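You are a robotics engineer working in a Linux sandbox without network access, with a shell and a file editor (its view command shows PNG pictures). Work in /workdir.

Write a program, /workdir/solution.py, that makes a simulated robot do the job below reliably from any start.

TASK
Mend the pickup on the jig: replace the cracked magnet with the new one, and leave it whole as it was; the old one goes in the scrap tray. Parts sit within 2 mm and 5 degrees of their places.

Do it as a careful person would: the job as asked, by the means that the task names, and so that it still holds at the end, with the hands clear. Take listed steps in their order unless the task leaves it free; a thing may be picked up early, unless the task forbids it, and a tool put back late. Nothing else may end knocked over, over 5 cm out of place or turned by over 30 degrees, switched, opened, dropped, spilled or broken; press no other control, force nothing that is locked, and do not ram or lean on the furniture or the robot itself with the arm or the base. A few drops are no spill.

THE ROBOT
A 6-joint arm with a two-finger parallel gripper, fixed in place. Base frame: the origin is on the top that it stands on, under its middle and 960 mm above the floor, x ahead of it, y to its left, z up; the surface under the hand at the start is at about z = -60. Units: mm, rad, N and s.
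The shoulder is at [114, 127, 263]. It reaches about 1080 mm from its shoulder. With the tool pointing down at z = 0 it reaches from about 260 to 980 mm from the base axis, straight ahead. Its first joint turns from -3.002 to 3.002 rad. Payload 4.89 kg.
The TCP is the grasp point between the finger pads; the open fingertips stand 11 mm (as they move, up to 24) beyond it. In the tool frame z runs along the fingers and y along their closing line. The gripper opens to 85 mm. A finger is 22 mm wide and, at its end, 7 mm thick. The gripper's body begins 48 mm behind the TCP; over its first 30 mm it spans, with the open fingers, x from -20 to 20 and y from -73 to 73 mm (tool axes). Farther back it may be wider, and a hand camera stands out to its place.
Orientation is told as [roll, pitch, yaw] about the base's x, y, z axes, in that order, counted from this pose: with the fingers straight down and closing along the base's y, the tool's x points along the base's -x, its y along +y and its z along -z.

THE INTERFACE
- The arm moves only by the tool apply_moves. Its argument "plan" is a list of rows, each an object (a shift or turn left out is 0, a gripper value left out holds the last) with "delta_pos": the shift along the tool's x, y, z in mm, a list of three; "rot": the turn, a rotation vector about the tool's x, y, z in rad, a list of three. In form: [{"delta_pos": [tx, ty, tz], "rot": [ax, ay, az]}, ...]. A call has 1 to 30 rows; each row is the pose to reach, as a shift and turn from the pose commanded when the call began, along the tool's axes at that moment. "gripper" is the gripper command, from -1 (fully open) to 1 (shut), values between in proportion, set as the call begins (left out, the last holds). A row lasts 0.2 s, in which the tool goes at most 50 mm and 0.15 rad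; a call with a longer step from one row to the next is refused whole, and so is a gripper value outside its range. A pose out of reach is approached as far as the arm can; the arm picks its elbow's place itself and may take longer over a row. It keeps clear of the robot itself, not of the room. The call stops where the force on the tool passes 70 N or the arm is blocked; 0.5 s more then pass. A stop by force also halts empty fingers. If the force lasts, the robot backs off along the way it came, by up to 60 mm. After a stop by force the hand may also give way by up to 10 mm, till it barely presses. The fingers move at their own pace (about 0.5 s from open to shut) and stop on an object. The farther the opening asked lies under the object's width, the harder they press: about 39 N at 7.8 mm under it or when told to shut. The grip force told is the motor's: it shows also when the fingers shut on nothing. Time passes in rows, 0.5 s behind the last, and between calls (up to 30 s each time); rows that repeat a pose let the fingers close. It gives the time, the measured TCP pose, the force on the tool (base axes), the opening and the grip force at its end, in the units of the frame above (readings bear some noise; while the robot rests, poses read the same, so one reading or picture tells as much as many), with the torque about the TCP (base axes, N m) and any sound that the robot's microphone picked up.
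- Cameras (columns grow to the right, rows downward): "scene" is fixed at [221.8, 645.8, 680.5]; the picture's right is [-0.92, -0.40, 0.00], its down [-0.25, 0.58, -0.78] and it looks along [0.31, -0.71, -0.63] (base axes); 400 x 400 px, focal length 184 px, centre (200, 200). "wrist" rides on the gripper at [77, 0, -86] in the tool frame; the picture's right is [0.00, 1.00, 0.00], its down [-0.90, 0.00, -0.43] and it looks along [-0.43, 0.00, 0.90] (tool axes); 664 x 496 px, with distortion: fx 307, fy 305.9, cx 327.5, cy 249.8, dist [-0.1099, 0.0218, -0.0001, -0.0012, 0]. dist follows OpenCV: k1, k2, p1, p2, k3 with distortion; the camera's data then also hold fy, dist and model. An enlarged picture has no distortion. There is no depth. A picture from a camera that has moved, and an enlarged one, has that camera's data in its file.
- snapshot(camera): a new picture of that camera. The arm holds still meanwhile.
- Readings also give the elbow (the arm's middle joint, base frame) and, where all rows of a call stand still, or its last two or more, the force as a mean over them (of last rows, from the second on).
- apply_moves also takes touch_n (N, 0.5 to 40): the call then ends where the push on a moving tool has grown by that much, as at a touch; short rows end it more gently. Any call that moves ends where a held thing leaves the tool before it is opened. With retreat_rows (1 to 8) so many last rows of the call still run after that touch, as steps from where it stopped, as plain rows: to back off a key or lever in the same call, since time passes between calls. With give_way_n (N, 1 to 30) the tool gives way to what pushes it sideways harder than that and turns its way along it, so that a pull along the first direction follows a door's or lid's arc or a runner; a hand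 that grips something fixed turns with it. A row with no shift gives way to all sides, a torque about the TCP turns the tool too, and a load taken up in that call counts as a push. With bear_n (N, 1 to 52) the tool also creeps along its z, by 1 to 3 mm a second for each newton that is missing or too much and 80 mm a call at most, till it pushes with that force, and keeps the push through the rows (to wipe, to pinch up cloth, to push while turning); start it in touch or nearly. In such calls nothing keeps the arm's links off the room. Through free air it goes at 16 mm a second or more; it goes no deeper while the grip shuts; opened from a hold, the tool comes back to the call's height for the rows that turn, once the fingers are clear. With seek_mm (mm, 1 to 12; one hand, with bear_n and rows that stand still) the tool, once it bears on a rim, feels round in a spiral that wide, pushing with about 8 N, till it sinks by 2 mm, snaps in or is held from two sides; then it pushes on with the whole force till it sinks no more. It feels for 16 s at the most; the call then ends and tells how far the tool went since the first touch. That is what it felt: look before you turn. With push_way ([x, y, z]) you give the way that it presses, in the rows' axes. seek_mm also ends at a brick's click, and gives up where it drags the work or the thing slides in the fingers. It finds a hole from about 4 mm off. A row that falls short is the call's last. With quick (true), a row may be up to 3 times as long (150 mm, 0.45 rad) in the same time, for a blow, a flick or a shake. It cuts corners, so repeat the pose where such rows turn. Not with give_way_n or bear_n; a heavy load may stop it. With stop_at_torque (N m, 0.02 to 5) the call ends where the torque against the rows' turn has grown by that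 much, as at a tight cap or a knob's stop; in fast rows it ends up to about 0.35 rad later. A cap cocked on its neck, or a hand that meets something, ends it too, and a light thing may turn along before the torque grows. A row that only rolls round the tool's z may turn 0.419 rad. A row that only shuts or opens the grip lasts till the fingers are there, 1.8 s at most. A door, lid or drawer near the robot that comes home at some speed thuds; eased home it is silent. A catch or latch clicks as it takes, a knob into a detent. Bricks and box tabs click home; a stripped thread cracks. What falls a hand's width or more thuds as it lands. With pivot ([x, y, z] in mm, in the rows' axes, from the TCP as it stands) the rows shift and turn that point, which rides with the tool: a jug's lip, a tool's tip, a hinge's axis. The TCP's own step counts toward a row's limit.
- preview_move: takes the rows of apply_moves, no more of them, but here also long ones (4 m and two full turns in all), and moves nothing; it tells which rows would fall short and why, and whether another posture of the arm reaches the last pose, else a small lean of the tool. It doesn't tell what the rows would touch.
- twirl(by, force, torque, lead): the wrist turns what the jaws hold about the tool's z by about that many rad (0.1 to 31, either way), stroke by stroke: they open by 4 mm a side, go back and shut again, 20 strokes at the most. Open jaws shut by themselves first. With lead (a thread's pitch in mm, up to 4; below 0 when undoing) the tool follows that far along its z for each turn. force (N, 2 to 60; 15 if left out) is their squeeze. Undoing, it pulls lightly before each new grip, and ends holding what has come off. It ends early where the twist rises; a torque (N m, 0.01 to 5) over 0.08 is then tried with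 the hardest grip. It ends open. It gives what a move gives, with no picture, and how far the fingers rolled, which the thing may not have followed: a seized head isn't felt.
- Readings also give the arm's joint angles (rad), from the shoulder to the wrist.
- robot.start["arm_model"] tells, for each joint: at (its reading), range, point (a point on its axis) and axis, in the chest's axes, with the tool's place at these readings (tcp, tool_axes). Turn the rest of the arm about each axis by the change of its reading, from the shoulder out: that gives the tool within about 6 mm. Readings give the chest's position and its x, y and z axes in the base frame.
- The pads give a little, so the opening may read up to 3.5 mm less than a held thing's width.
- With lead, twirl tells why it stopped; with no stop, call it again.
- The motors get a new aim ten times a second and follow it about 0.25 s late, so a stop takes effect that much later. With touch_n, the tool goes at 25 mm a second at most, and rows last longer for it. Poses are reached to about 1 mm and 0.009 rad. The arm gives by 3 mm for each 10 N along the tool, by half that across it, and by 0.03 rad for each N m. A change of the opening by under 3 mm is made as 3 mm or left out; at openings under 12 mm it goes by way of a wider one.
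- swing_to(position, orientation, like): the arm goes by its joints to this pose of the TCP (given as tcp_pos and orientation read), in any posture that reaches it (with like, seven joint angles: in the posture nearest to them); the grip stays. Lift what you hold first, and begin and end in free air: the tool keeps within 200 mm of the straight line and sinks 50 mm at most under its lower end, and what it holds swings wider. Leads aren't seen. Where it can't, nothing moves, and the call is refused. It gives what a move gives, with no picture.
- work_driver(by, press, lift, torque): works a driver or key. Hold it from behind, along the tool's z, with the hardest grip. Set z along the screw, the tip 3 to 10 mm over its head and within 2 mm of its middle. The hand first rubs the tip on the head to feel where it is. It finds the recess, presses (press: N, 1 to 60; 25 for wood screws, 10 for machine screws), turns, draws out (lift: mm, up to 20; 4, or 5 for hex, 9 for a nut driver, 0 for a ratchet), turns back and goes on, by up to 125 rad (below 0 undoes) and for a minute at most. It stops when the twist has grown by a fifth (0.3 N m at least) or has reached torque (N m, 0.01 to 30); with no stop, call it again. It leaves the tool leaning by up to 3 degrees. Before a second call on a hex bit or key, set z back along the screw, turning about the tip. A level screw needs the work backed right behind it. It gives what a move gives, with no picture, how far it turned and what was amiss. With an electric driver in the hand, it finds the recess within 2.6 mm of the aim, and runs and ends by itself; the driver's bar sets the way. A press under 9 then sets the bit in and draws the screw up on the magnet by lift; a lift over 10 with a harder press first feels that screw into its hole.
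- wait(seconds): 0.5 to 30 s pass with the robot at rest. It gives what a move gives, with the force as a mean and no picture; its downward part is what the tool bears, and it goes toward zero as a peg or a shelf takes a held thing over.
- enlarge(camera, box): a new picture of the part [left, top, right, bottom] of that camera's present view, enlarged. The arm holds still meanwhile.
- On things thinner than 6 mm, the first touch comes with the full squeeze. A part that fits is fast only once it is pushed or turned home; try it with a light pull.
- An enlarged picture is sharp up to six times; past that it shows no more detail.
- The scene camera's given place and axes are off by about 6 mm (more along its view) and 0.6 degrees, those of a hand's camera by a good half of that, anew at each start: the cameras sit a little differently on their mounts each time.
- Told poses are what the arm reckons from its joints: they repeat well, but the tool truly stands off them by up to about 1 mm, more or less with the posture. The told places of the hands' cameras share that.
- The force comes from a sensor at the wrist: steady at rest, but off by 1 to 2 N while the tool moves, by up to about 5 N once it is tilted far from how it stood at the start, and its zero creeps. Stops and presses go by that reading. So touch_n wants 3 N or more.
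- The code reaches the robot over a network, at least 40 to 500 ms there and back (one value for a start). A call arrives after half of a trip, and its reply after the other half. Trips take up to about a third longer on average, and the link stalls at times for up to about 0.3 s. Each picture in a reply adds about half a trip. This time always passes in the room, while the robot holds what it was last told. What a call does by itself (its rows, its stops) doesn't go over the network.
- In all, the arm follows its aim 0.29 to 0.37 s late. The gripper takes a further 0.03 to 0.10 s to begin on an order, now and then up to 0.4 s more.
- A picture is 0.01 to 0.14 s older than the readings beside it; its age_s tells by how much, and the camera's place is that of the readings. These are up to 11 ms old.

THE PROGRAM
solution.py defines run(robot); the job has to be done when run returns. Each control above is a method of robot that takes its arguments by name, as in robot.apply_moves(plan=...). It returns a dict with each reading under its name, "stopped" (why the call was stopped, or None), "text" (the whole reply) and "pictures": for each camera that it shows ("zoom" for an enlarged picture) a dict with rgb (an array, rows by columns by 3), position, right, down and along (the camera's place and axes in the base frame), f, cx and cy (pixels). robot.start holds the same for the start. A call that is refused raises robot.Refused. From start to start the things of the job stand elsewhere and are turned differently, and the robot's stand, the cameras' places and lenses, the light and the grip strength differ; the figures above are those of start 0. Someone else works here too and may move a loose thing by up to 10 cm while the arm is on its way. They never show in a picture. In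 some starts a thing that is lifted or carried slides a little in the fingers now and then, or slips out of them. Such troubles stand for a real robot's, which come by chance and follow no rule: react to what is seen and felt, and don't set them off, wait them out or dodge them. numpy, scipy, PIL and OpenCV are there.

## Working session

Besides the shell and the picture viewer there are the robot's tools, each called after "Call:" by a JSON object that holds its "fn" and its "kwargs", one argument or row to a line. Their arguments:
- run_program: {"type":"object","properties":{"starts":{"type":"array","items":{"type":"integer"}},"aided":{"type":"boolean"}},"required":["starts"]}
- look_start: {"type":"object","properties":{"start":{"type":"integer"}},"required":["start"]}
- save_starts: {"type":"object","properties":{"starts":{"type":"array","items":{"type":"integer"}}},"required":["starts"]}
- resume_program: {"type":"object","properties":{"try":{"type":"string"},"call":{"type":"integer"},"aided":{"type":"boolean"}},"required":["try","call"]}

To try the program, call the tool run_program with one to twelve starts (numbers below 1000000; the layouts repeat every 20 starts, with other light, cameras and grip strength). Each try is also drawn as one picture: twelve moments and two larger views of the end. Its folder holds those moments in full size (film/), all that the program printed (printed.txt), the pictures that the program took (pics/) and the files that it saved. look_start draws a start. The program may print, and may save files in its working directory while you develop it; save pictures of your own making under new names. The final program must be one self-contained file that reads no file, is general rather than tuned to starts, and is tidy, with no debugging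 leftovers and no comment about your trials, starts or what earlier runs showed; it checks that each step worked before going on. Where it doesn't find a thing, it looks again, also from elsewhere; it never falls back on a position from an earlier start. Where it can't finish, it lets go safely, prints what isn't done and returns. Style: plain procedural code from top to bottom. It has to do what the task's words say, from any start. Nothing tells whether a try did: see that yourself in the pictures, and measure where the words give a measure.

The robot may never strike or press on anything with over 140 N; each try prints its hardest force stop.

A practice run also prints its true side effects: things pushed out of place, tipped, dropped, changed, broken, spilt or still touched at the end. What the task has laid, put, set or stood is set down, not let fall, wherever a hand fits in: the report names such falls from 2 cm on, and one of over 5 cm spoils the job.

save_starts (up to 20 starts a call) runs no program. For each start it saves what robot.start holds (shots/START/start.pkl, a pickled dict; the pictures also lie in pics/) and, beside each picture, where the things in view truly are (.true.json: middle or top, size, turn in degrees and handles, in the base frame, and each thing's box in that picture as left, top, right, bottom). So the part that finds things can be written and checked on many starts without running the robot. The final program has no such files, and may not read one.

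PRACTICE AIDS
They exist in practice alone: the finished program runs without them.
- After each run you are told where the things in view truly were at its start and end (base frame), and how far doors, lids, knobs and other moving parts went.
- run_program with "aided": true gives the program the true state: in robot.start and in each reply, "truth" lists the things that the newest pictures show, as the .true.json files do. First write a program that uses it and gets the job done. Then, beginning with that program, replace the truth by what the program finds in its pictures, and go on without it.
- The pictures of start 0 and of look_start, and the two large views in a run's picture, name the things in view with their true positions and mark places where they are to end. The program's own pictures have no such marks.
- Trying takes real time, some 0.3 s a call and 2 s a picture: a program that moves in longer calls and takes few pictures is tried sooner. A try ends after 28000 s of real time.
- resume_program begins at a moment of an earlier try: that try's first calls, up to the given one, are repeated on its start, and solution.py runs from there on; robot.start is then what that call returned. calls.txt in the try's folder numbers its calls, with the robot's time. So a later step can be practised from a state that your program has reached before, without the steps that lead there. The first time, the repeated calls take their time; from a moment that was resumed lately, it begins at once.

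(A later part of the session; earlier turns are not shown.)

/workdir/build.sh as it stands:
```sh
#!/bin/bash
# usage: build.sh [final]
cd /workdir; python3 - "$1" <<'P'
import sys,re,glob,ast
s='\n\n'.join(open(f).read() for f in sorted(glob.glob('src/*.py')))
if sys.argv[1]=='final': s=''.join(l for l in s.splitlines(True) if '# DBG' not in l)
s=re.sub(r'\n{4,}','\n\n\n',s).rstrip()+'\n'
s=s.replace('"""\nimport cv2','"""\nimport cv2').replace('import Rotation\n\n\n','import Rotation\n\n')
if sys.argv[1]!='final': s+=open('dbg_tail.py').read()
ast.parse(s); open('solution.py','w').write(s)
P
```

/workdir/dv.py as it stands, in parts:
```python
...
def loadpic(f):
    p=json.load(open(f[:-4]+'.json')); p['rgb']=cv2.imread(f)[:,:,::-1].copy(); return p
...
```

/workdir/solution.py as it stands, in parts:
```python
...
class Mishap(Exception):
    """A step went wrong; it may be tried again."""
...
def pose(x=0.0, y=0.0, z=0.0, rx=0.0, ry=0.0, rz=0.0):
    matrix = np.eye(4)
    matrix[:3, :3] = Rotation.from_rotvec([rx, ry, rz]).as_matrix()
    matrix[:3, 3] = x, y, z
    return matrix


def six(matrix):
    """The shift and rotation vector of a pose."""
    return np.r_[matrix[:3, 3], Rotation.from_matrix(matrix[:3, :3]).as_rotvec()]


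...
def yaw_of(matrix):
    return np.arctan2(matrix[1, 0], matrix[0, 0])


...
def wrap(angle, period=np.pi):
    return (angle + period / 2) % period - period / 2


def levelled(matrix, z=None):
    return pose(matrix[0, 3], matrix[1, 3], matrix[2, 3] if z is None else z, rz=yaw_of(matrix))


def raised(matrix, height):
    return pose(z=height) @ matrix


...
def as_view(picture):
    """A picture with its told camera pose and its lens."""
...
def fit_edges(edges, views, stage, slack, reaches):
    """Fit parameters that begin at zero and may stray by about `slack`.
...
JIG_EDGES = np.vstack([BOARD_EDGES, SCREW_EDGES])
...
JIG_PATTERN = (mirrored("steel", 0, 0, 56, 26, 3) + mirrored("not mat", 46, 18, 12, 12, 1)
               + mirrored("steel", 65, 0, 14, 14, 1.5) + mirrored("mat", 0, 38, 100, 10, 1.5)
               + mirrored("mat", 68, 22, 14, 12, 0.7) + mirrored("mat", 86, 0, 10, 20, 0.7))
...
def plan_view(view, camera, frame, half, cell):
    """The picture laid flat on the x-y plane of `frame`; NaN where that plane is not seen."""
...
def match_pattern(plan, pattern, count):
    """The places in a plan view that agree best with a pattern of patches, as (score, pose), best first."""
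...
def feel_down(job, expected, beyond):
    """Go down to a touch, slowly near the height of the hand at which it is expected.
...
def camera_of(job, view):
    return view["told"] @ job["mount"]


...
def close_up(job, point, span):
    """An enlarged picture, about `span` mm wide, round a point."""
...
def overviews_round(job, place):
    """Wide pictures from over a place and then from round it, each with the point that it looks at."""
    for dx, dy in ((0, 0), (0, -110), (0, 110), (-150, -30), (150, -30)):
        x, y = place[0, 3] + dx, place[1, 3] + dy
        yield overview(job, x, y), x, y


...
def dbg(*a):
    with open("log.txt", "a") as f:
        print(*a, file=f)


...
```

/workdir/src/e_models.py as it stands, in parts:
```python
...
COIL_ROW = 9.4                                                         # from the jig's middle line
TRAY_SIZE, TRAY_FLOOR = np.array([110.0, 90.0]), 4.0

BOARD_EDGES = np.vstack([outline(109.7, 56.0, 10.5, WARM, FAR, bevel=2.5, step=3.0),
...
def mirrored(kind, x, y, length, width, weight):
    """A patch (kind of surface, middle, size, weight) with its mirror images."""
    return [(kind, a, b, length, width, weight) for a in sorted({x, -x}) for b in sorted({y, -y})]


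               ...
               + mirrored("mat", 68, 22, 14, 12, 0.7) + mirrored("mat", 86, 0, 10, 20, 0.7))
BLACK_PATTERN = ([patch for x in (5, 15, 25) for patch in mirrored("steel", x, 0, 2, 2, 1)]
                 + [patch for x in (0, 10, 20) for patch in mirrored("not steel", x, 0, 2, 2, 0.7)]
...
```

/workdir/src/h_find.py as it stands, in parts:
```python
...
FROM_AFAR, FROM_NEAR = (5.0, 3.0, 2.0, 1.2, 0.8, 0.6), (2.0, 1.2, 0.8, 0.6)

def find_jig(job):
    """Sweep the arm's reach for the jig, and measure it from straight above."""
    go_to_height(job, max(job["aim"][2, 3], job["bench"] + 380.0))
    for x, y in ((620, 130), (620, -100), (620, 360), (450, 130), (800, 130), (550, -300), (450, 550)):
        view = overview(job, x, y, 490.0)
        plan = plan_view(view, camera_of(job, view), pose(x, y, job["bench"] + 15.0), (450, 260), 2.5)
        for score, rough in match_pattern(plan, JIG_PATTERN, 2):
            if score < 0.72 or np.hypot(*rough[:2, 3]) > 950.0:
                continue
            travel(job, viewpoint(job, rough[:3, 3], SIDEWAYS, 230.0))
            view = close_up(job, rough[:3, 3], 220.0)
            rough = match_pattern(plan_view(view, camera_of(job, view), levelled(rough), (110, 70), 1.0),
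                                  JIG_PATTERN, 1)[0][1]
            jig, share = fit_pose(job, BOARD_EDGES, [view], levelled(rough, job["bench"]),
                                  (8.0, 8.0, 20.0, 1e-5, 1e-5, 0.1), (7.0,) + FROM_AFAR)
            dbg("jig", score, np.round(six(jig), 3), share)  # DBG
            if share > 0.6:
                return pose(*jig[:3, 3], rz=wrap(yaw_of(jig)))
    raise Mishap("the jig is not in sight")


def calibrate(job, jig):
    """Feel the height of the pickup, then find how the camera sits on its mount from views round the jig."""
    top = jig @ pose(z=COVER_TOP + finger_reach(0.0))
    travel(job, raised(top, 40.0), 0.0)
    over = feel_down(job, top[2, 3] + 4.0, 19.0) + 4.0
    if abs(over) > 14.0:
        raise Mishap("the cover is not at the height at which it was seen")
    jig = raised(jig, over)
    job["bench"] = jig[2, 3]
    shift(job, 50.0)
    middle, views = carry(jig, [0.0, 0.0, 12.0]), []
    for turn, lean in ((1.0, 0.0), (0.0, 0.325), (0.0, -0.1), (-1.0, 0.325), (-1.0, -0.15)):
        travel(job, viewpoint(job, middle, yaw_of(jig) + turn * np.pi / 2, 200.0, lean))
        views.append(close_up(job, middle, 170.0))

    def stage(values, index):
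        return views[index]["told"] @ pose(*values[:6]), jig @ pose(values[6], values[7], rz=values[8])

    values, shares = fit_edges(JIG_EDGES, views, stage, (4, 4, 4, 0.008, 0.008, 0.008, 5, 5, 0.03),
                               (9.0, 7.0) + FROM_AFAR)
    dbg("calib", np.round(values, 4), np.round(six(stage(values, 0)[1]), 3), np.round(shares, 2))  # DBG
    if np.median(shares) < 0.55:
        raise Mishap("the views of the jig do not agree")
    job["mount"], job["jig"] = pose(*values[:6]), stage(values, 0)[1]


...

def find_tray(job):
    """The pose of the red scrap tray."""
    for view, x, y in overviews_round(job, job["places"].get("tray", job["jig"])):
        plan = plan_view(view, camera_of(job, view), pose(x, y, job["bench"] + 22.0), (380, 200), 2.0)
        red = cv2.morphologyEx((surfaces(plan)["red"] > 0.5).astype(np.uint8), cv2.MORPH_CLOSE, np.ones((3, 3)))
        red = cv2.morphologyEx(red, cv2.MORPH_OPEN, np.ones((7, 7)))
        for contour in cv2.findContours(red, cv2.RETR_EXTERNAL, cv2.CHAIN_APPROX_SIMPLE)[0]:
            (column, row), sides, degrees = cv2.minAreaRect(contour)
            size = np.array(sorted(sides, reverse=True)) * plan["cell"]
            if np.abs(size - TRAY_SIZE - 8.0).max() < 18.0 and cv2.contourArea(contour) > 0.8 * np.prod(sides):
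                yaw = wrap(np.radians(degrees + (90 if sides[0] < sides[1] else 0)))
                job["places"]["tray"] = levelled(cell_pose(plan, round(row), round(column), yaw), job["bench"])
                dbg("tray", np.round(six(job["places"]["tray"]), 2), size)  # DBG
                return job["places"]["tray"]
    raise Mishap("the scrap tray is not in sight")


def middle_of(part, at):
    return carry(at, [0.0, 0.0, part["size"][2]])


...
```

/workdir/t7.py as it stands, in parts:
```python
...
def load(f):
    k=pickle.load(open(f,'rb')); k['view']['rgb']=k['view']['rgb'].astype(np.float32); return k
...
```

View /workdir/m.png

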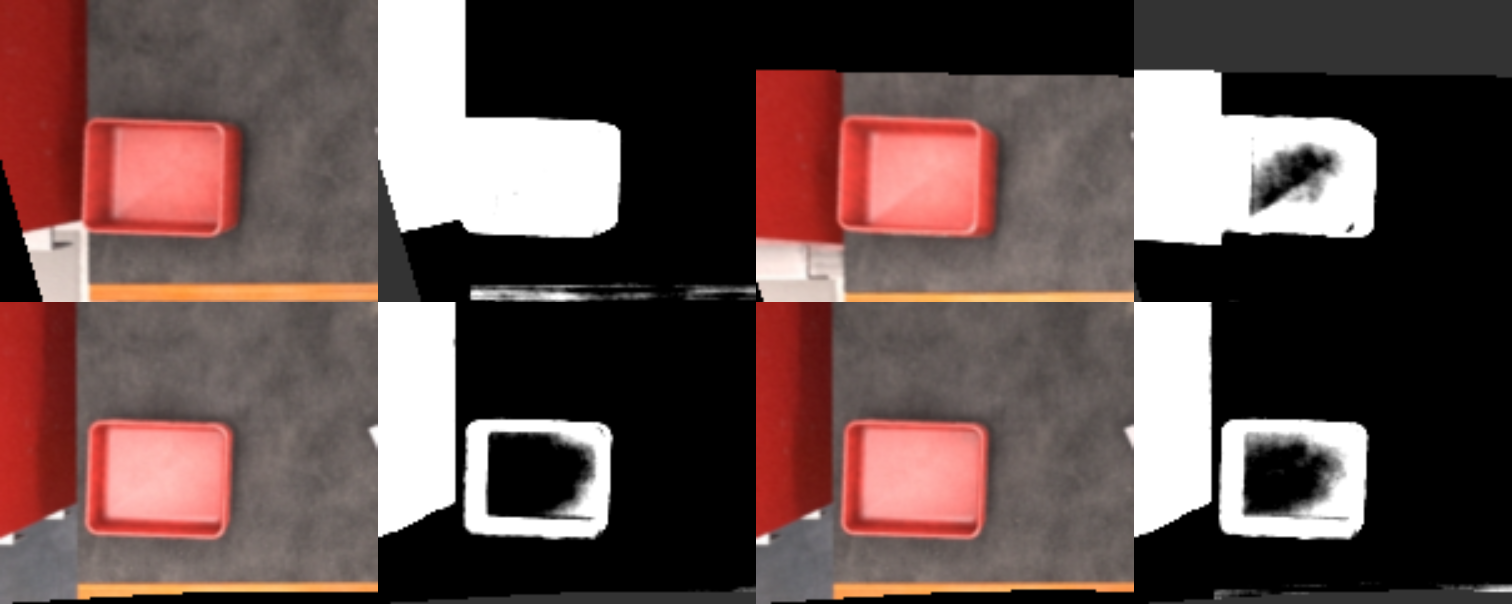

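```bash
cd /workdir && python3 - <<'P'
def sub(f, a, b):
    s=open(f).read()
    assert s.count(a)==1, (f, a, s.count(a))
    open(f,'w').write(s.replace(a,b))
sub('src/e_models.py','''TRAY_SIZE, TRAY_FLOOR = np.array([110.0, 90.0]), 4.0
''','''TRAY_SIZE, TRAY_FLOOR, TRAY_RIM = np.array([110.0, 90.0]), 4.0, 27.0
''')
sub('src/e_models.py','''BLACK_PATTERN = (''','''TRAY_PATTERN = (mirrored("red", 0, 42, 90, 4, 1) + mirrored("red", 52, 0, 4, 70, 1) + mirrored("not mat", 0, 0, 80, 60, 2)
                + mirrored("mat", 0, 60, 90, 12, 0.5) + mirrored("mat", 70, 0, 12, 70, 0.5)
                + mirrored("side edge", 0, 45, 80, 1, 0.7) + mirrored("end edge", 55, 0, 1, 60, 0.7))
BLACK_PATTERN = (''')
s=open('src/h_find.py').read()
a=s.index('def find_tray'); b=s.index('def middle_of')
s=s[:a]+'''def find_tray(job):
    """The pose of the red scrap tray."""
    for view, x, y in overviews_round(job, job["places"].get("tray", job["jig"])):
        plan = plan_view(view, camera_of(job, view), pose(x, y, job["bench"] + TRAY_RIM), (380, 200), 2.0)
        score, rim = match_pattern(plan, TRAY_PATTERN, 1)[0]
        dbg("tray", round(float(score), 2), np.round(six(rim), 2))  # DBG
        if score > 0.75:
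            job["places"]["tray"] = levelled(rim, job["bench"])
            return job["places"]["tray"]
    raise Mishap("the scrap tray is not in sight")


'''+s[b:]
open('src/h_find.py','w').write(s)
P
./build.sh; ls runs/024_start117 | grep -v pkl; cat > t8.py <<'P'
import sys,glob,pickle,dv,cv2,re,os,numpy as np,multiprocessing as mp
cv2.setNumThreads(1)
import solution as S
def one(d):
    ks=sorted(glob.glob(d+'/k*_map.pkl'))
    if not ks: return None
    k=pickle.load(open(ks[0],'rb'))
    m=[l for l in open(d+'/log.txt') if l.startswith('tray [')]
    if not m: return None
    t=np.array(re.findall(r'-?\d+\.?\d*',m[-1].split(']')[0]),float)
    out=[]; 
    fs=sorted(glob.glob(d+'/pics/*_wrist.png'),key=lambda f:int(os.path.basename(f).split('_')[0]))
    for f in fs[2:16]:
        v=S.as_view(dv.loadpic(f)); cam=v['told']@k['mount']
        plan=S.plan_view(v,cam,S.pose(cam[0,3],cam[1,3],k['bench']+S.TRAY_RIM),(380,200),2.0)
        ms=S.match_pattern(plan,S.TRAY_PATTERN,25)
        sc,at=ms[0]; e=np.hypot(*(at[:2,3]-t[:2]))
        false=max([s for s,a in ms if np.hypot(*(a[:2,3]-t[:2]))>60]+[0])
        out.append(f"{sc:.2f}/{e:.0f}/{np.degrees(S.wrap(S.yaw_of(at)-t[5])):.0f}" + (f"(f{false:.2f})" if false>0.55 else ''))
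    return d[5:]+' '+' '.join(out)
if __name__=='__main__':
    with mp.Pool() as p:
        for o in p.imap(one,sys.argv[1:]):
            if o: print(o)
P
OMP_NUM_THREADS=1 python3 t8.py runs/024_* runs/023_start{4,5,6,7,8,9,10,11,18}
```

```text
calls.txt
film
film.png
log.txt
pics
printed.txt
solution.py
024_start100 1.00/4/1 1.00/5/1 0.99/4/1 1.00/3/1 1.00/5/1(f0.55) 1.00/4/1 0.99/5/1 0.99/1/1(f0.69) 1.00/0/1(f0.70) 1.00/5/1 1.00/6/1 0.99/6/1(f0.55) 1.00/4/1 1.00/1/1(f0.70)
024_start101 1.00/5/-0 0.99/4/-0 0.99/4/-0 1.00/5/-0 1.00/4/-0 1.00/5/-0 1.00/4/-0 1.00/1/-0(f0.65) 1.00/1/-0(f0.65) 1.00/4/-0 1.00/3/-0 1.00/4/-0 1.00/4/-0 1.00/1/-0(f0.66)
024_start102 1.00/6/0 0.91/8/0 0.90/6/0 1.00/4/0 1.00/5/0 1.00/6/0 1.00/3/0 1.00/1/0(f0.67) 0.99/1/0(f0.66) 1.00/5/0(f0.55) 0.99/1/0(f0.66) 1.00/1/0(f0.67) 1.00/5/0 1.00/4/0
024_start103 1.00/3/0 1.00/4/0 1.00/3/0 1.00/3/0 1.00/3/0 1.00/3/0 1.00/3/0 1.00/2/0(f0.70) 1.00/1/0(f0.70) 1.00/2/0 1.00/3/0 1.00/1/0 1.00/4/0 1.00/3/0
024_start112 0.96/5/1(f0.55) 0.95/5/1 0.94/7/1 0.67/13/9 0.94/6/1(f0.60) 0.98/2/1(f0.68) 0.96/5/1(f0.55) 0.96/5/1(f0.55) 0.96/5/1(f0.55) 0.96/6/1(f0.55) 0.99/2/1(f0.66) 0.99/0/1(f0.65) 0.96/5/1(f0.55) 0.96/5/1(f0.55)
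024_start113 0.99/3/-0 0.99/3/-0 0.99/5/-0 0.99/2/-0 0.99/3/-0 0.99/3/-0 0.99/1/-0 1.00/2/-0(f0.71) 0.99/1/-0(f0.70) 0.99/3/-0 0.99/2/-0 0.99/3/-0 0.99/4/-0 0.99/3/-0(f0.70)
024_start114 1.00/4/-2 1.00/4/-2 1.00/4/-2 1.00/3/-2 1.00/4/-2 1.00/3/-2 1.00/1/-2 1.00/1/-2(f0.70) 1.00/1/-2(f0.70) 1.00/2/-2 1.00/2/-2 1.00/3/-2 1.00/2/-2 1.00/1/-2(f0.70)
024_start115 1.00/3/1 1.00/3/1 1.00/4/1 1.00/4/1 1.00/3/1 1.00/4/1 1.00/3/1 0.99/2/1(f0.68) 0.99/1/1(f0.68) 1.00/3/1 1.00/1/1(f0.67) 1.00/1/1(f0.68) 1.00/3/1 1.00/1/1(f0.68)
024_start116 1.00/5/-1 0.87/7/-1 0.89/7/-1 0.99/5/-1 0.99/5/-1 1.00/6/-1 1.00/5/-1 0.99/1/-1(f0.64) 0.99/1/-1(f0.63) 0.99/5/-1 0.99/6/-1 0.99/4/-1 0.99/5/-1 1.00/1/-1(f0.64)
024_start117 0.89/4/-0(f0.56) 0.89/4/-0 0.89/4/-0 0.61/6/-4 0.89/4/-0(f0.59) 0.95/4/-0(f0.66) 0.77/20/8 0.89/5/-0(f0.55) 0.89/4/-0 0.61/6/-0 0.89/5/-0(f0.59) 0.95/3/-0(f0.68) 0.89/4/-0(f0.55) 0.89/4/-0(f0.56)
024_start119 1.00/5/-0 0.99/5/-0 0.99/5/-0 1.00/5/-0 1.00/5/-0 1.00/4/-0 1.00/5/-0 1.00/1/-0(f0.66) 1.00/1/-0(f0.66) 1.00/4/-0 1.00/2/-0(f0.66) 1.00/1/-0(f0.66) 1.00/5/-0 1.00/5/-0
023_start4 0.99/3/-0 0.99/3/-0 0.99/5/-0 0.99/3/-0 1.00/4/-0 0.99/3/-0 0.99/4/-0 0.99/4/-0 0.99/3/-0 0.99/4/-0
023_start5 1.00/1/-0 0.99/2/-0 1.00/2/-0 1.00/1/-0 1.00/0/-0 1.00/1/-0 1.00/0/-0 1.00/3/-0 1.00/1/-0
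023_start6 1.00/5/1 1.00/3/1 1.00/3/1 1.00/5/1 1.00/4/1 1.00/5/1 1.00/5/1 0.99/1/1(f0.70) 0.99/1/1(f0.69) 1.00/3/1 0.99/2/1(f0.69) 0.99/1/1(f0.70) 1.00/5/1 0.99/1/1(f0.69)
023_start7 1.00/3/-2 0.99/5/2 1.00/3/-2 1.00/3/-2 1.00/3/-2 1.00/3/2 1.00/2/-2 1.00/3/-2 1.00/4/-2 0.99/1/2(f0.67) 0.99/0/-2(f0.66) 1.00/4/-2 0.99/1/2(f0.66) 0.98/1/2(f0.67)
023_start8 0.99/1/-2 0.99/3/-2 0.99/2/2 0.99/2/-2 0.99/1/-2 0.99/3/-2 0.99/1/-2 0.99/2/-2 0.99/1/-2
023_start9 0.99/5/-3 0.92/5/1 0.93/5/1 0.99/4/-3 0.99/4/1 0.99/4/1 0.98/4/1 0.99/5/-3 0.99/2/1(f0.60) 0.99/1/1(f0.60) 0.99/4/1 0.99/2/1(f0.60) 1.00/0/1(f0.59) 0.99/4/1
023_start10 1.00/3/2 1.00/6/2 1.00/3/2 1.00/4/2 1.00/4/2 1.00/4/2 1.00/4/2 0.99/2/2(f0.71) 0.99/2/2(f0.72) 1.00/5/2 0.99/3/2(f0.71) 0.99/1/-2(f0.71) 1.00/4/2 1.00/4/2
023_start11 1.00/4/1 1.00/4/-3 0.99/5/-3 1.00/5/1 1.00/5/1(f0.55) 1.00/6/1 1.00/6/1 1.00/6/1 0.99/1/1(f0.67) 0.99/1/1(f0.67) 1.00/6/1 1.00/1/1(f0.68) 1.00/1/-3(f0.67) 1.00/4/1
023_start18 0.99/3/-1 0.98/2/-1 0.98/4/-1 0.99/2/-1 0.99/3/-1 0.94/4/-1(f0.63) 1.00/2/-1(f0.59) 0.69/264/-65(f0.69) 1.00/0/-1(f0.71) 0.99/4/-1(f0.56) 0.99/2/-1 0.94/4/-1(f0.64) 1.00/2/-1(f0.59) 0.69/264/-61(f0.69)
```

```bash
cd /workdir && sed -i 's/        if score > 0.75:/        if score > 0.8:/' src/h_find.py && ./build.sh && cat > t9.py <<'P'
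import sys,glob,pickle,dv,cv2,re,os,numpy as np,multiprocessing as mp
cv2.setNumThreads(1)
import solution as S
from solution import pose,fit_edges,JIG_EDGES,FROM_AFAR
SL=(4, 4, 4, 0.008, 0.008, 0.008, 5, 5, 0.03)
def calib(views,jig,mode):
    def stage(values, index):
        return views[index]["told"] @ pose(*values[:6]), jig @ pose(values[6], values[7], rz=values[8])
    if mode==0: values, shares = fit_edges(JIG_EDGES, views, stage, SL, (9.0, 7.0) + FROM_AFAR)
    if mode==1: values, shares = fit_edges(JIG_EDGES, views, stage, (8,8,8, 0.008, 0.008, 0.008, 10,10, 0.03), (20.,20.,15.,12.,9.0, 7.0) + FROM_AFAR)
    if mode==2:
        rows,seen=[],[]
        for v in views:
            top=S.match_pattern(S.plan_view(v,v['told'],S.raised(jig,15.),(110,70),1.0),S.JIG_PATTERN,1)[0][1]
            ray=top[:3,3]-v['told'][:3,3]
            flat=(np.eye(3)-np.outer(ray/ray[2],[0,0,1]))[:2]
            rows.append(np.c_[-flat@v['told'][:3,:3],np.eye(2)]); seen.append((top-jig)[:2,3])
        sol=np.linalg.lstsq(np.vstack(rows),np.concatenate(seen),rcond=0.05)[0]
        m=pose(*sol[:3]); j=pose(*sol[3:])@jig
        def stage(values, index):
            return views[index]["told"] @ m @ pose(*values[:6]), j @ pose(values[6], values[7], rz=values[8])
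        values, shares = fit_edges(JIG_EDGES, views, stage, SL, (9.0, 7.0) + FROM_AFAR)
    return stage(values,0)[1],shares
def one(d):
    m=[l for l in open(d+'/log.txt') if l.startswith('calib')]
    j=[l for l in open(d+'/log.txt') if l.startswith('jig')]
    if not m: return None
    num=lambda s:np.array(re.findall(r'-?\d+\.?\d*',s),float)
    c=num(m[0].split(']')[1]); j0=num(j[0].split('[')[1].split(']')[0])
    fs=sorted(glob.glob(d+'/pics/*_zoom.png'),key=lambda f:int(os.path.basename(f).split('_')[0]))[:6]
    V=[S.as_view(dv.loadpic(f)) for f in fs]
    rng=np.random.default_rng(1); out=d[5:]
    for off in [np.zeros(3)]+[rng.normal(0,1,3)*[6,6,6] for _ in range(4)]:
        views=[dict(v,told=v['told']@pose(*off)) for v in V]
        jig=pose(j0[0],j0[1],c[2],rz=j0[5]); jig[:2,3]+=(V[0]['told'][:3,:3]@off)[:2]
        out+=' |'
        for mode in (0,1,2):
            at,sh=calib(views[1:],jig,mode)
            out+=f" {np.median(sh):.2f}"
        if not off.any(): out+=f" {np.round(at[:2,3],1)} {np.round(sh,2)}"
    return out
if __name__=='__main__':
    with mp.Pool() as p:
        for o in p.imap(one,sys.argv[1:]):
            if o: print(o)
P
OMP_NUM_THREADS=1 python3 t9.py runs/024_* runs/023_start{4,5,6,7,8,9,10,11,18}
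```

```text
024_start100 | 0.77 0.76 0.76 [555.4 160.2] [0.75 0.99 0.76 0.99 0.71] | 0.76 0.77 0.76 | 0.75 0.76 0.76 | 0.76 0.77 0.76 | 0.77 0.77 0.76
024_start101 | 0.76 0.76 0.76 [604.3 160. ] [0.76 1.   0.7  0.98 0.37] | 0.76 0.76 0.76 | 0.37 0.76 0.76 | 0.76 0.76 0.76 | 0.76 0.76 0.76
024_start102 | 0.88 0.88 0.88 [754.7 159.6] [0.76 0.94 0.88 0.98 0.75] | 0.27 0.00 0.88 | 0.30 0.88 0.88 | 0.16 0.88 0.88 | 0.27 0.88 0.88
024_start103 | 0.76 0.76 0.76 [554.6 110.1] [0.76 0.92 0.58 0.94 0.63] | 0.77 0.76 0.76 | 0.30 0.76 0.76 | 0.30 0.76 0.76 | 0.76 0.76 0.76
024_start112 | 0.75 0.75 0.75 [704.9  60.1] [0.75 0.99 0.75 0.99 0.62] | 0.75 0.75 0.75 | 0.37 0.75 0.75 | 0.75 0.75 0.75 | 0.75 0.75 0.75
024_start113 | 0.76 0.76 0.76 [654.9 110.3] [0.76 0.96 0.76 0.99 0.75] | 0.76 0.76 0.76 | 0.36 0.76 0.76 | 0.76 0.76 0.76 | 0.76 0.76 0.76
024_start114 | 0.82 0.82 0.82 [654.8  60.5] [0.82 0.98 0.78 0.96 0.6 ] | 0.81 0.81 0.82 | 0.51 0.82 0.82 | 0.82 0.82 0.82 | 0.83 0.82 0.82
024_start115 | 0.76 0.76 0.76 [554.9 109.6] [0.76 0.98 0.76 0.98 0.75] | 0.37 0.76 0.76 | 0.77 0.76 0.76 | 0.76 0.76 0.76 | 0.76 0.76 0.76
024_start116 | 0.84 0.84 0.84 [705.3 110.2] [0.73 0.99 0.84 0.97 0.73] | 0.85 0.85 0.84 | 0.40 0.85 0.84 | 0.43 0.84 0.84 | 0.85 0.84 0.84
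024_start117 | 0.81 0.81 0.81 [754.8 109.1] [0.81 0.96 0.71 1.   0.63] | 0.81 0.81 0.81 | 0.34 0.81 0.81 | 0.81 0.81 0.81 | 0.81 0.81 0.81
024_start118 | 0.24 0.75 0.74 [655.2 210.3] [0.74 0.73 0.64 0.98 0.75] | 0.74 0.74 0.74 | 0.31 0.74 0.74 | 0.75 0.74 0.74 | 0.75 0.75 0.74
024_start119 | 0.75 0.75 0.75 [704.   59.9] [0.75 0.98 0.71 0.99 0.74] | 0.76 0.76 0.75 | 0.32 0.75 0.75 | 0.76 0.75 0.75 | 0.76 0.75 0.75
023_start4 | 0.76 0.76 0.76 [655.3 159.8] [0.76 0.99 0.71 0.98 0.75] | 0.75 0.76 0.76 | 0.31 0.75 0.76 | 0.30 0.76 0.76 | 0.76 0.76 0.76
023_start5 | 0.76 0.76 0.76 [655.  160.4] [0.76 0.65 0.83 0.99 0.62] | 0.76 0.76 0.76 | 0.32 0.76 0.76 | 0.76 0.76 0.76 | 0.76 0.76 0.76
023_start6 | 0.75 0.75 0.75 [604.9 209.4] [0.76 0.59 0.72 0.97 0.75] | 0.75 0.75 0.75 | 0.34 0.75 0.75 | 0.75 0.75 0.75 | 0.75 0.75 0.75
023_start7 | 0.76 0.76 0.76 [555.3 259.3] [0.76 0.98 0.72 0.96 0.75] | 0.75 0.76 0.76 | 0.43 0.76 0.76 | 0.42 0.76 0.76 | 0.76 0.76 0.76
023_start8 | 0.75 0.75 0.75 [754.8 209.3] [0.75 0.99 0.63 0.99 0.4 ] | 0.76 0.75 0.75 | 0.31 0.75 0.75 | 0.75 0.75 0.75 | 0.75 0.75 0.75
023_start9 | 0.75 0.75 0.75 [654.6 160.3] [0.75 0.99 0.73 0.99 0.47] | 0.75 0.75 0.75 | 0.50 0.75 0.75 | 0.75 0.75 0.75 | 0.75 0.75 0.75
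023_start10 | 0.75 0.75 0.75 [605.6 210.5] [0.75 0.65 0.85 0.99 0.75] | 0.17 0.75 0.75 | 0.29 0.75 0.75 | 0.30 0.75 0.75 | 0.75 0.75 0.75
023_start11 | 0.77 0.77 0.77 [755.5 210. ] [0.76 0.97 0.77 1.   0.74] | 0.78 0.77 0.77 | 0.77 0.77 0.77 | 0.77 0.77 0.77 | 0.77 0.77 0.77
023_start18 | 0.75 0.75 0.75 [654.5 210.1] [0.75 0.99 0.72 0.99 0.74] | 0.75 0.75 0.75 | 0.32 0.75 0.75 | 0.75 0.75 0.75 | 0.75 0.75 0.75
```

```bash
cd /workdir && cat runs/0{15,17,18,19,2?}_*/log.txt | grep '^calib' | python3 -c "
import sys,re,numpy as np
A=np.array([np.array(re.findall(r'-?\d+\.?\d*',l.split(']')[0]),float)[:3] for l in sys.stdin]); print(len(A),A.std(0),A.min(0),A.max(0))"
python3 - <<'P'
def sub(f, a, b):
    s=open(f).read()
    assert s.count(a)==1, (f, a, s.count(a))
    open(f,'w').write(s.replace(a,b))
F='src/h_find.py'
sub(F,'''def find_jig(job):
''','''def spot_jig(view, camera, rough):
    """Where the jig seems to be in a close picture, at the height of a rough pose."""
    return match_pattern(plan_view(view, camera, levelled(rough), (110, 70), 1.0), JIG_PATTERN, 1)[0][1]


def find_jig(job):
''')
sub(F,'''            rough = match_pattern(plan_view(view, camera_of(job, view), levelled(rough), (110, 70), 1.0),
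                                  JIG_PATTERN, 1)[0][1]
''','''            rough = spot_jig(view, camera_of(job, view), rough)
''')
sub(F,'''def calibrate(job, jig):
''','''def rough_mount(views, jig):
    """The shift of the camera on its mount, and the jig's place, that best explain where the jig seems to be."""
    rows, offsets = [], []
    for view in views:
        seen = spot_jig(view, view["told"], raised(jig, 15.0))
        ray = (seen - view["told"])[:3, 3]
        along_ray = np.c_[np.eye(2), -ray[:2] / ray[2]]
        rows.append(np.c_[-along_ray @ view["told"][:3, :3], np.eye(2)])
        offsets.append((seen - jig)[:2, 3])
    shifts = np.linalg.lstsq(np.vstack(rows), np.concatenate(offsets), rcond=0.05)[0]
    return pose(*shifts[:3]), pose(*shifts[3:]) @ jig


def calibrate(job, jig):
''')
sub(F,'''    over = feel_down(job, top[2, 3] + 4.0, 19.0) + 4.0
    if abs(over) > 14.0:
''','''    over = feel_down(job, top[2, 3] + 8.0, 34.0) + 8.0
    if abs(over) > 25.0:
''')
sub(F,'''    def stage(values, index):
        return views[index]["told"] @ pose(*values[:6]), jig @ pose(values[6], values[7], rz=values[8])

    values, shares = fit_edges(JIG_EDGES, views, stage, (4, 4, 4, 0.008, 0.008, 0.008, 5, 5, 0.03),
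''','''    mount, jig = rough_mount(views, jig)

    def stage(values, index):
        return views[index]["told"] @ mount @ pose(*values[:6]), jig @ pose(values[6], values[7], rz=values[8])

    values, shares = fit_edges(JIG_EDGES, views, stage, (4, 4, 8, 0.008, 0.008, 0.008, 5, 5, 0.03),
''')
sub(F,'''views.append(close_up(job, middle, 170.0))

    mount, jig''','''views.append(close_up(job, middle, 170.0))
    mount, jig''')
sub(F,'''dbg("calib", np.round(values, 4),''','''dbg("calib", np.round(six(mount @ pose(*values[:6])), 4),''')
sub(F,'''job["mount"], job["jig"] = pose(*values[:6]), stage''','''job["mount"], job["jig"] = mount @ pose(*values[:6]), stage''')
P
./build.sh; sed -n '/^def spot_jig/,/^def map_bench/p' solution.py
```

```text
68 [2.26636271 2.22917916 4.25295347] [-5.2744 -7.3452 -8.2563] [ 4.8863  3.1454 10.5469]
def spot_jig(view, camera, rough):
    """Where the jig seems to be in a close picture, at the height of a rough pose."""
    return match_pattern(plan_view(view, camera, levelled(rough), (110, 70), 1.0), JIG_PATTERN, 1)[0][1]


def find_jig(job):
    """Sweep the arm's reach for the jig, and measure it from straight above."""
    go_to_height(job, max(job["aim"][2, 3], job["bench"] + 380.0))
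    for x, y in ((620, 130), (620, -100), (620, 360), (450, 130), (800, 130), (550, -300), (450, 550)):
        view = overview(job, x, y, 490.0)
        plan = plan_view(view, camera_of(job, view), pose(x, y, job["bench"] + 15.0), (450, 260), 2.5)
        for score, rough in match_pattern(plan, JIG_PATTERN, 2):
            if score < 0.72 or np.hypot(*rough[:2, 3]) > 950.0:
                continue
            travel(job, viewpoint(job, rough[:3, 3], SIDEWAYS, 230.0))
            view = close_up(job, rough[:3, 3], 220.0)
            rough = spot_jig(view, camera_of(job, view), rough)
            jig, share = fit_pose(job, BOARD_EDGES, [view], levelled(rough, job["bench"]),
                                  (8.0, 8.0, 20.0, 1e-5, 1e-5, 0.1), (7.0,) + FROM_AFAR)
            dbg("jig", score, np.round(six(jig), 3), share)  # DBG
            if share > 0.6:
                return pose(*jig[:3, 3], rz=wrap(yaw_of(jig)))
    raise Mishap("the jig is not in sight")


def rough_mount(views, jig):
    """The shift of the camera on its mount, and the jig's place, that best explain where the jig seems to be."""
    rows, offsets = [], []
    for view in views:
        seen = spot_jig(view, view["told"], raised(jig, 15.0))
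        ray = (seen - view["told"])[:3, 3]
        along_ray = np.c_[np.eye(2), -ray[:2] / ray[2]]
        rows.append(np.c_[-along_ray @ view["told"][:3, :3], np.eye(2)])
        offsets.append((seen - jig)[:2, 3])
    shifts = np.linalg.lstsq(np.vstack(rows), np.concatenate(offsets), rcond=0.05)[0]
    return pose(*shifts[:3]), pose(*shifts[3:]) @ jig


def calibrate(job, jig):
    """Feel the height of the pickup, then find how the camera sits on its mount from views round the jig."""
    top = jig @ pose(z=COVER_TOP + finger_reach(0.0))
    travel(job, raised(top, 40.0), 0.0)
    over = feel_down(job, top[2, 3] + 8.0, 34.0) + 8.0
    if abs(over) > 25.0:
        raise Mishap("the cover is not at the height at which it was seen")
    jig = raised(jig, over)
    job["bench"] = jig[2, 3]
    shift(job, 50.0)
    middle, views = carry(jig, [0.0, 0.0, 12.0]), []
    for turn, lean in ((1.0, 0.0), (0.0, 0.325), (0.0, -0.1), (-1.0, 0.325), (-1.0, -0.15)):
        travel(job, viewpoint(job, middle, yaw_of(jig) + turn * np.pi / 2, 200.0, lean))
        views.append(close_up(job, middle, 170.0))
    mount, jig = rough_mount(views, jig)

    def stage(values, index):
        return views[index]["told"] @ mount @ pose(*values[:6]), jig @ pose(values[6], values[7], rz=values[8])

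    values, shares = fit_edges(JIG_EDGES, views, stage, (4, 4, 8, 0.008, 0.008, 0.008, 5, 5, 0.03),
                               (9.0, 7.0) + FROM_AFAR)
    dbg("calib", np.round(six(mount @ pose(*values[:6])), 4), np.round(six(stage(values, 0)[1]), 3), np.round(shares, 2))  # DBG
    if np.median(shares) < 0.55:
        raise Mishap("the views of the jig do not agree")
    job["mount"], job["jig"] = mount @ pose(*values[:6]), stage(values, 0)[1]


def map_bench(job):
```

```bash
cd /workdir && for d in $(grep -l 'left the fingers' runs/0{13,15,17,18,19,24}_*/log.txt); do echo $d; grep -B4 'left the fingers' $d | sed -e 's/  */ /g' | cut -c1-200 | sed -E 's/\] \[[^]]*\] \[/] [/' ; done | head -120
```

```text
runs/018_start16/log.txt
 move [704.634 110.391 -14.025 -0. -0. 0.002] -> [704.9, 109.6, -14.3] [0.7, 0.2, 0.2] 22.8 None 188.8 []
 move [704.714 110.154 -5.108 -0.001 -0.001 0.002] -> [705.1, 110.5, -5.4] [0.3, 0.1, -0.1] 12.3 None 191.7 []
 move [704.714 110.154 7.718 -0.001 -0.001 0.002] -> [705.0, 110.7, 7.6] [0.5, 0.6, -0.1] 12.3 None 193.6 []
 move [487.696 -6.204 7.425 0. 0.005 0.608] -> [492.0, -4.2, 7.9] [0.5, 0.2, 0.4] 0.0 stopped in row 13: the held thing left the tool; the command 196.7 []
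!!!!! the cracked magnet left the fingers
runs/024_start102/log.txt
floor -0.02499926342230907
 move [754.821 159.675 -13.825 -0. 0. -0.001] -> [754.6, 159.9, -14.2] [-0.6, -0.2, 0.1] 23.1 None 195.3 []
 move [754.754 159.743 -4.938 0.001 0. -0.001] -> [755.1, 159.2, -5.1] [-0.7, -1.1, -0.2] 12.2 None 198.1 []
 move [754.754 159.743 7.988 0.001 0. -0.001] -> [755.1, 159.4, 8.4] [-0.2, -0.4, 0.2] 0.0 stopped in row 6: the held thing left the tool; the commande 199.6 []
!!!!! the cracked magnet left the fingers
runs/024_start115/log.txt
 move [554.83 109.74 -13.725 -0. -0. 0.003] -> [554.7, 109.6, -14.3] [-0.1, 0.1, 0.7] 22.8 None 214.3 []
 move [554.791 109.698 -4.898 0.001 0.001 0.003] -> [554.5, 109.5, -5.0] [0.2, 0.0, -0.1] 12.3 None 217.5 []
 move [554.791 109.698 7.527 0.001 0.001 0.003] -> [554.6, 109.5, 8.0] [0.2, 0.4, 0.0] 12.3 None 219.5 []
 move [370.742 65.478 7.425 -0.005 0. -0.118] -> [525.1, 102.3, 7.8] [0.1, 0.3, 0.8] 0.0 stopped in row 4: the held thing left the tool; the commande 221.3 []
!!!!! the cracked magnet left the fingers
runs/024_start119/log.txt
 move [703.951 60.074 -14.125 0. 0. -0.01 ] -> [704.1, 59.8, -14.4] [-0.3, -0.3, 0.9] 23.0 None 200.9 []
 move [703.996 59.992 -5.208 0.001 0.001 -0.009] -> [704.1, 59.7, -4.8] [0.0, -0.8, -0.5] 12.5 None 203.9 []
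 move [703.996 59.992 7.017 0.001 0.001 -0.009] -> [704.0, 59.9, 7.3] [0.2, -0.3, -0.2] 12.5 None 205.8 []
 move [492.131 -32.245 7.425 0.004 0.002 0.469] -> [602.2, 16.1, 7.8] [-0.1, 0.2, 0.2] 0.0 stopped in row 12: the held thing left the tool; the command 210.8 []
!!!!! the cracked magnet left the fingers
--
 move [641.69 -20.274 -34.117 0. 0. 0.058] -> [641.5, -20.0, -34.6] [-0.2, -0.7, 0.8] 51.2 None 597.5 []
held cover [ 0.212 0.395 -0. -0. 0. -0.001] 0.72
 move [641.69 -20.274 -25.117 0. 0. 0.058] -> [641.6, -20.2, -25.6] [-0.3, -0.6, 0.0] 40.6 None 600.7 []
 move [641.69 -20.274 9.884 0. 0. 0.058] -> [641.5, -20.4, 10.0] [0.0, -0.9, 0.1] 28.5 stopped in row 8: the held thing left the tool; the commande 602.6 []
!!!!! the cover left the fingers
```

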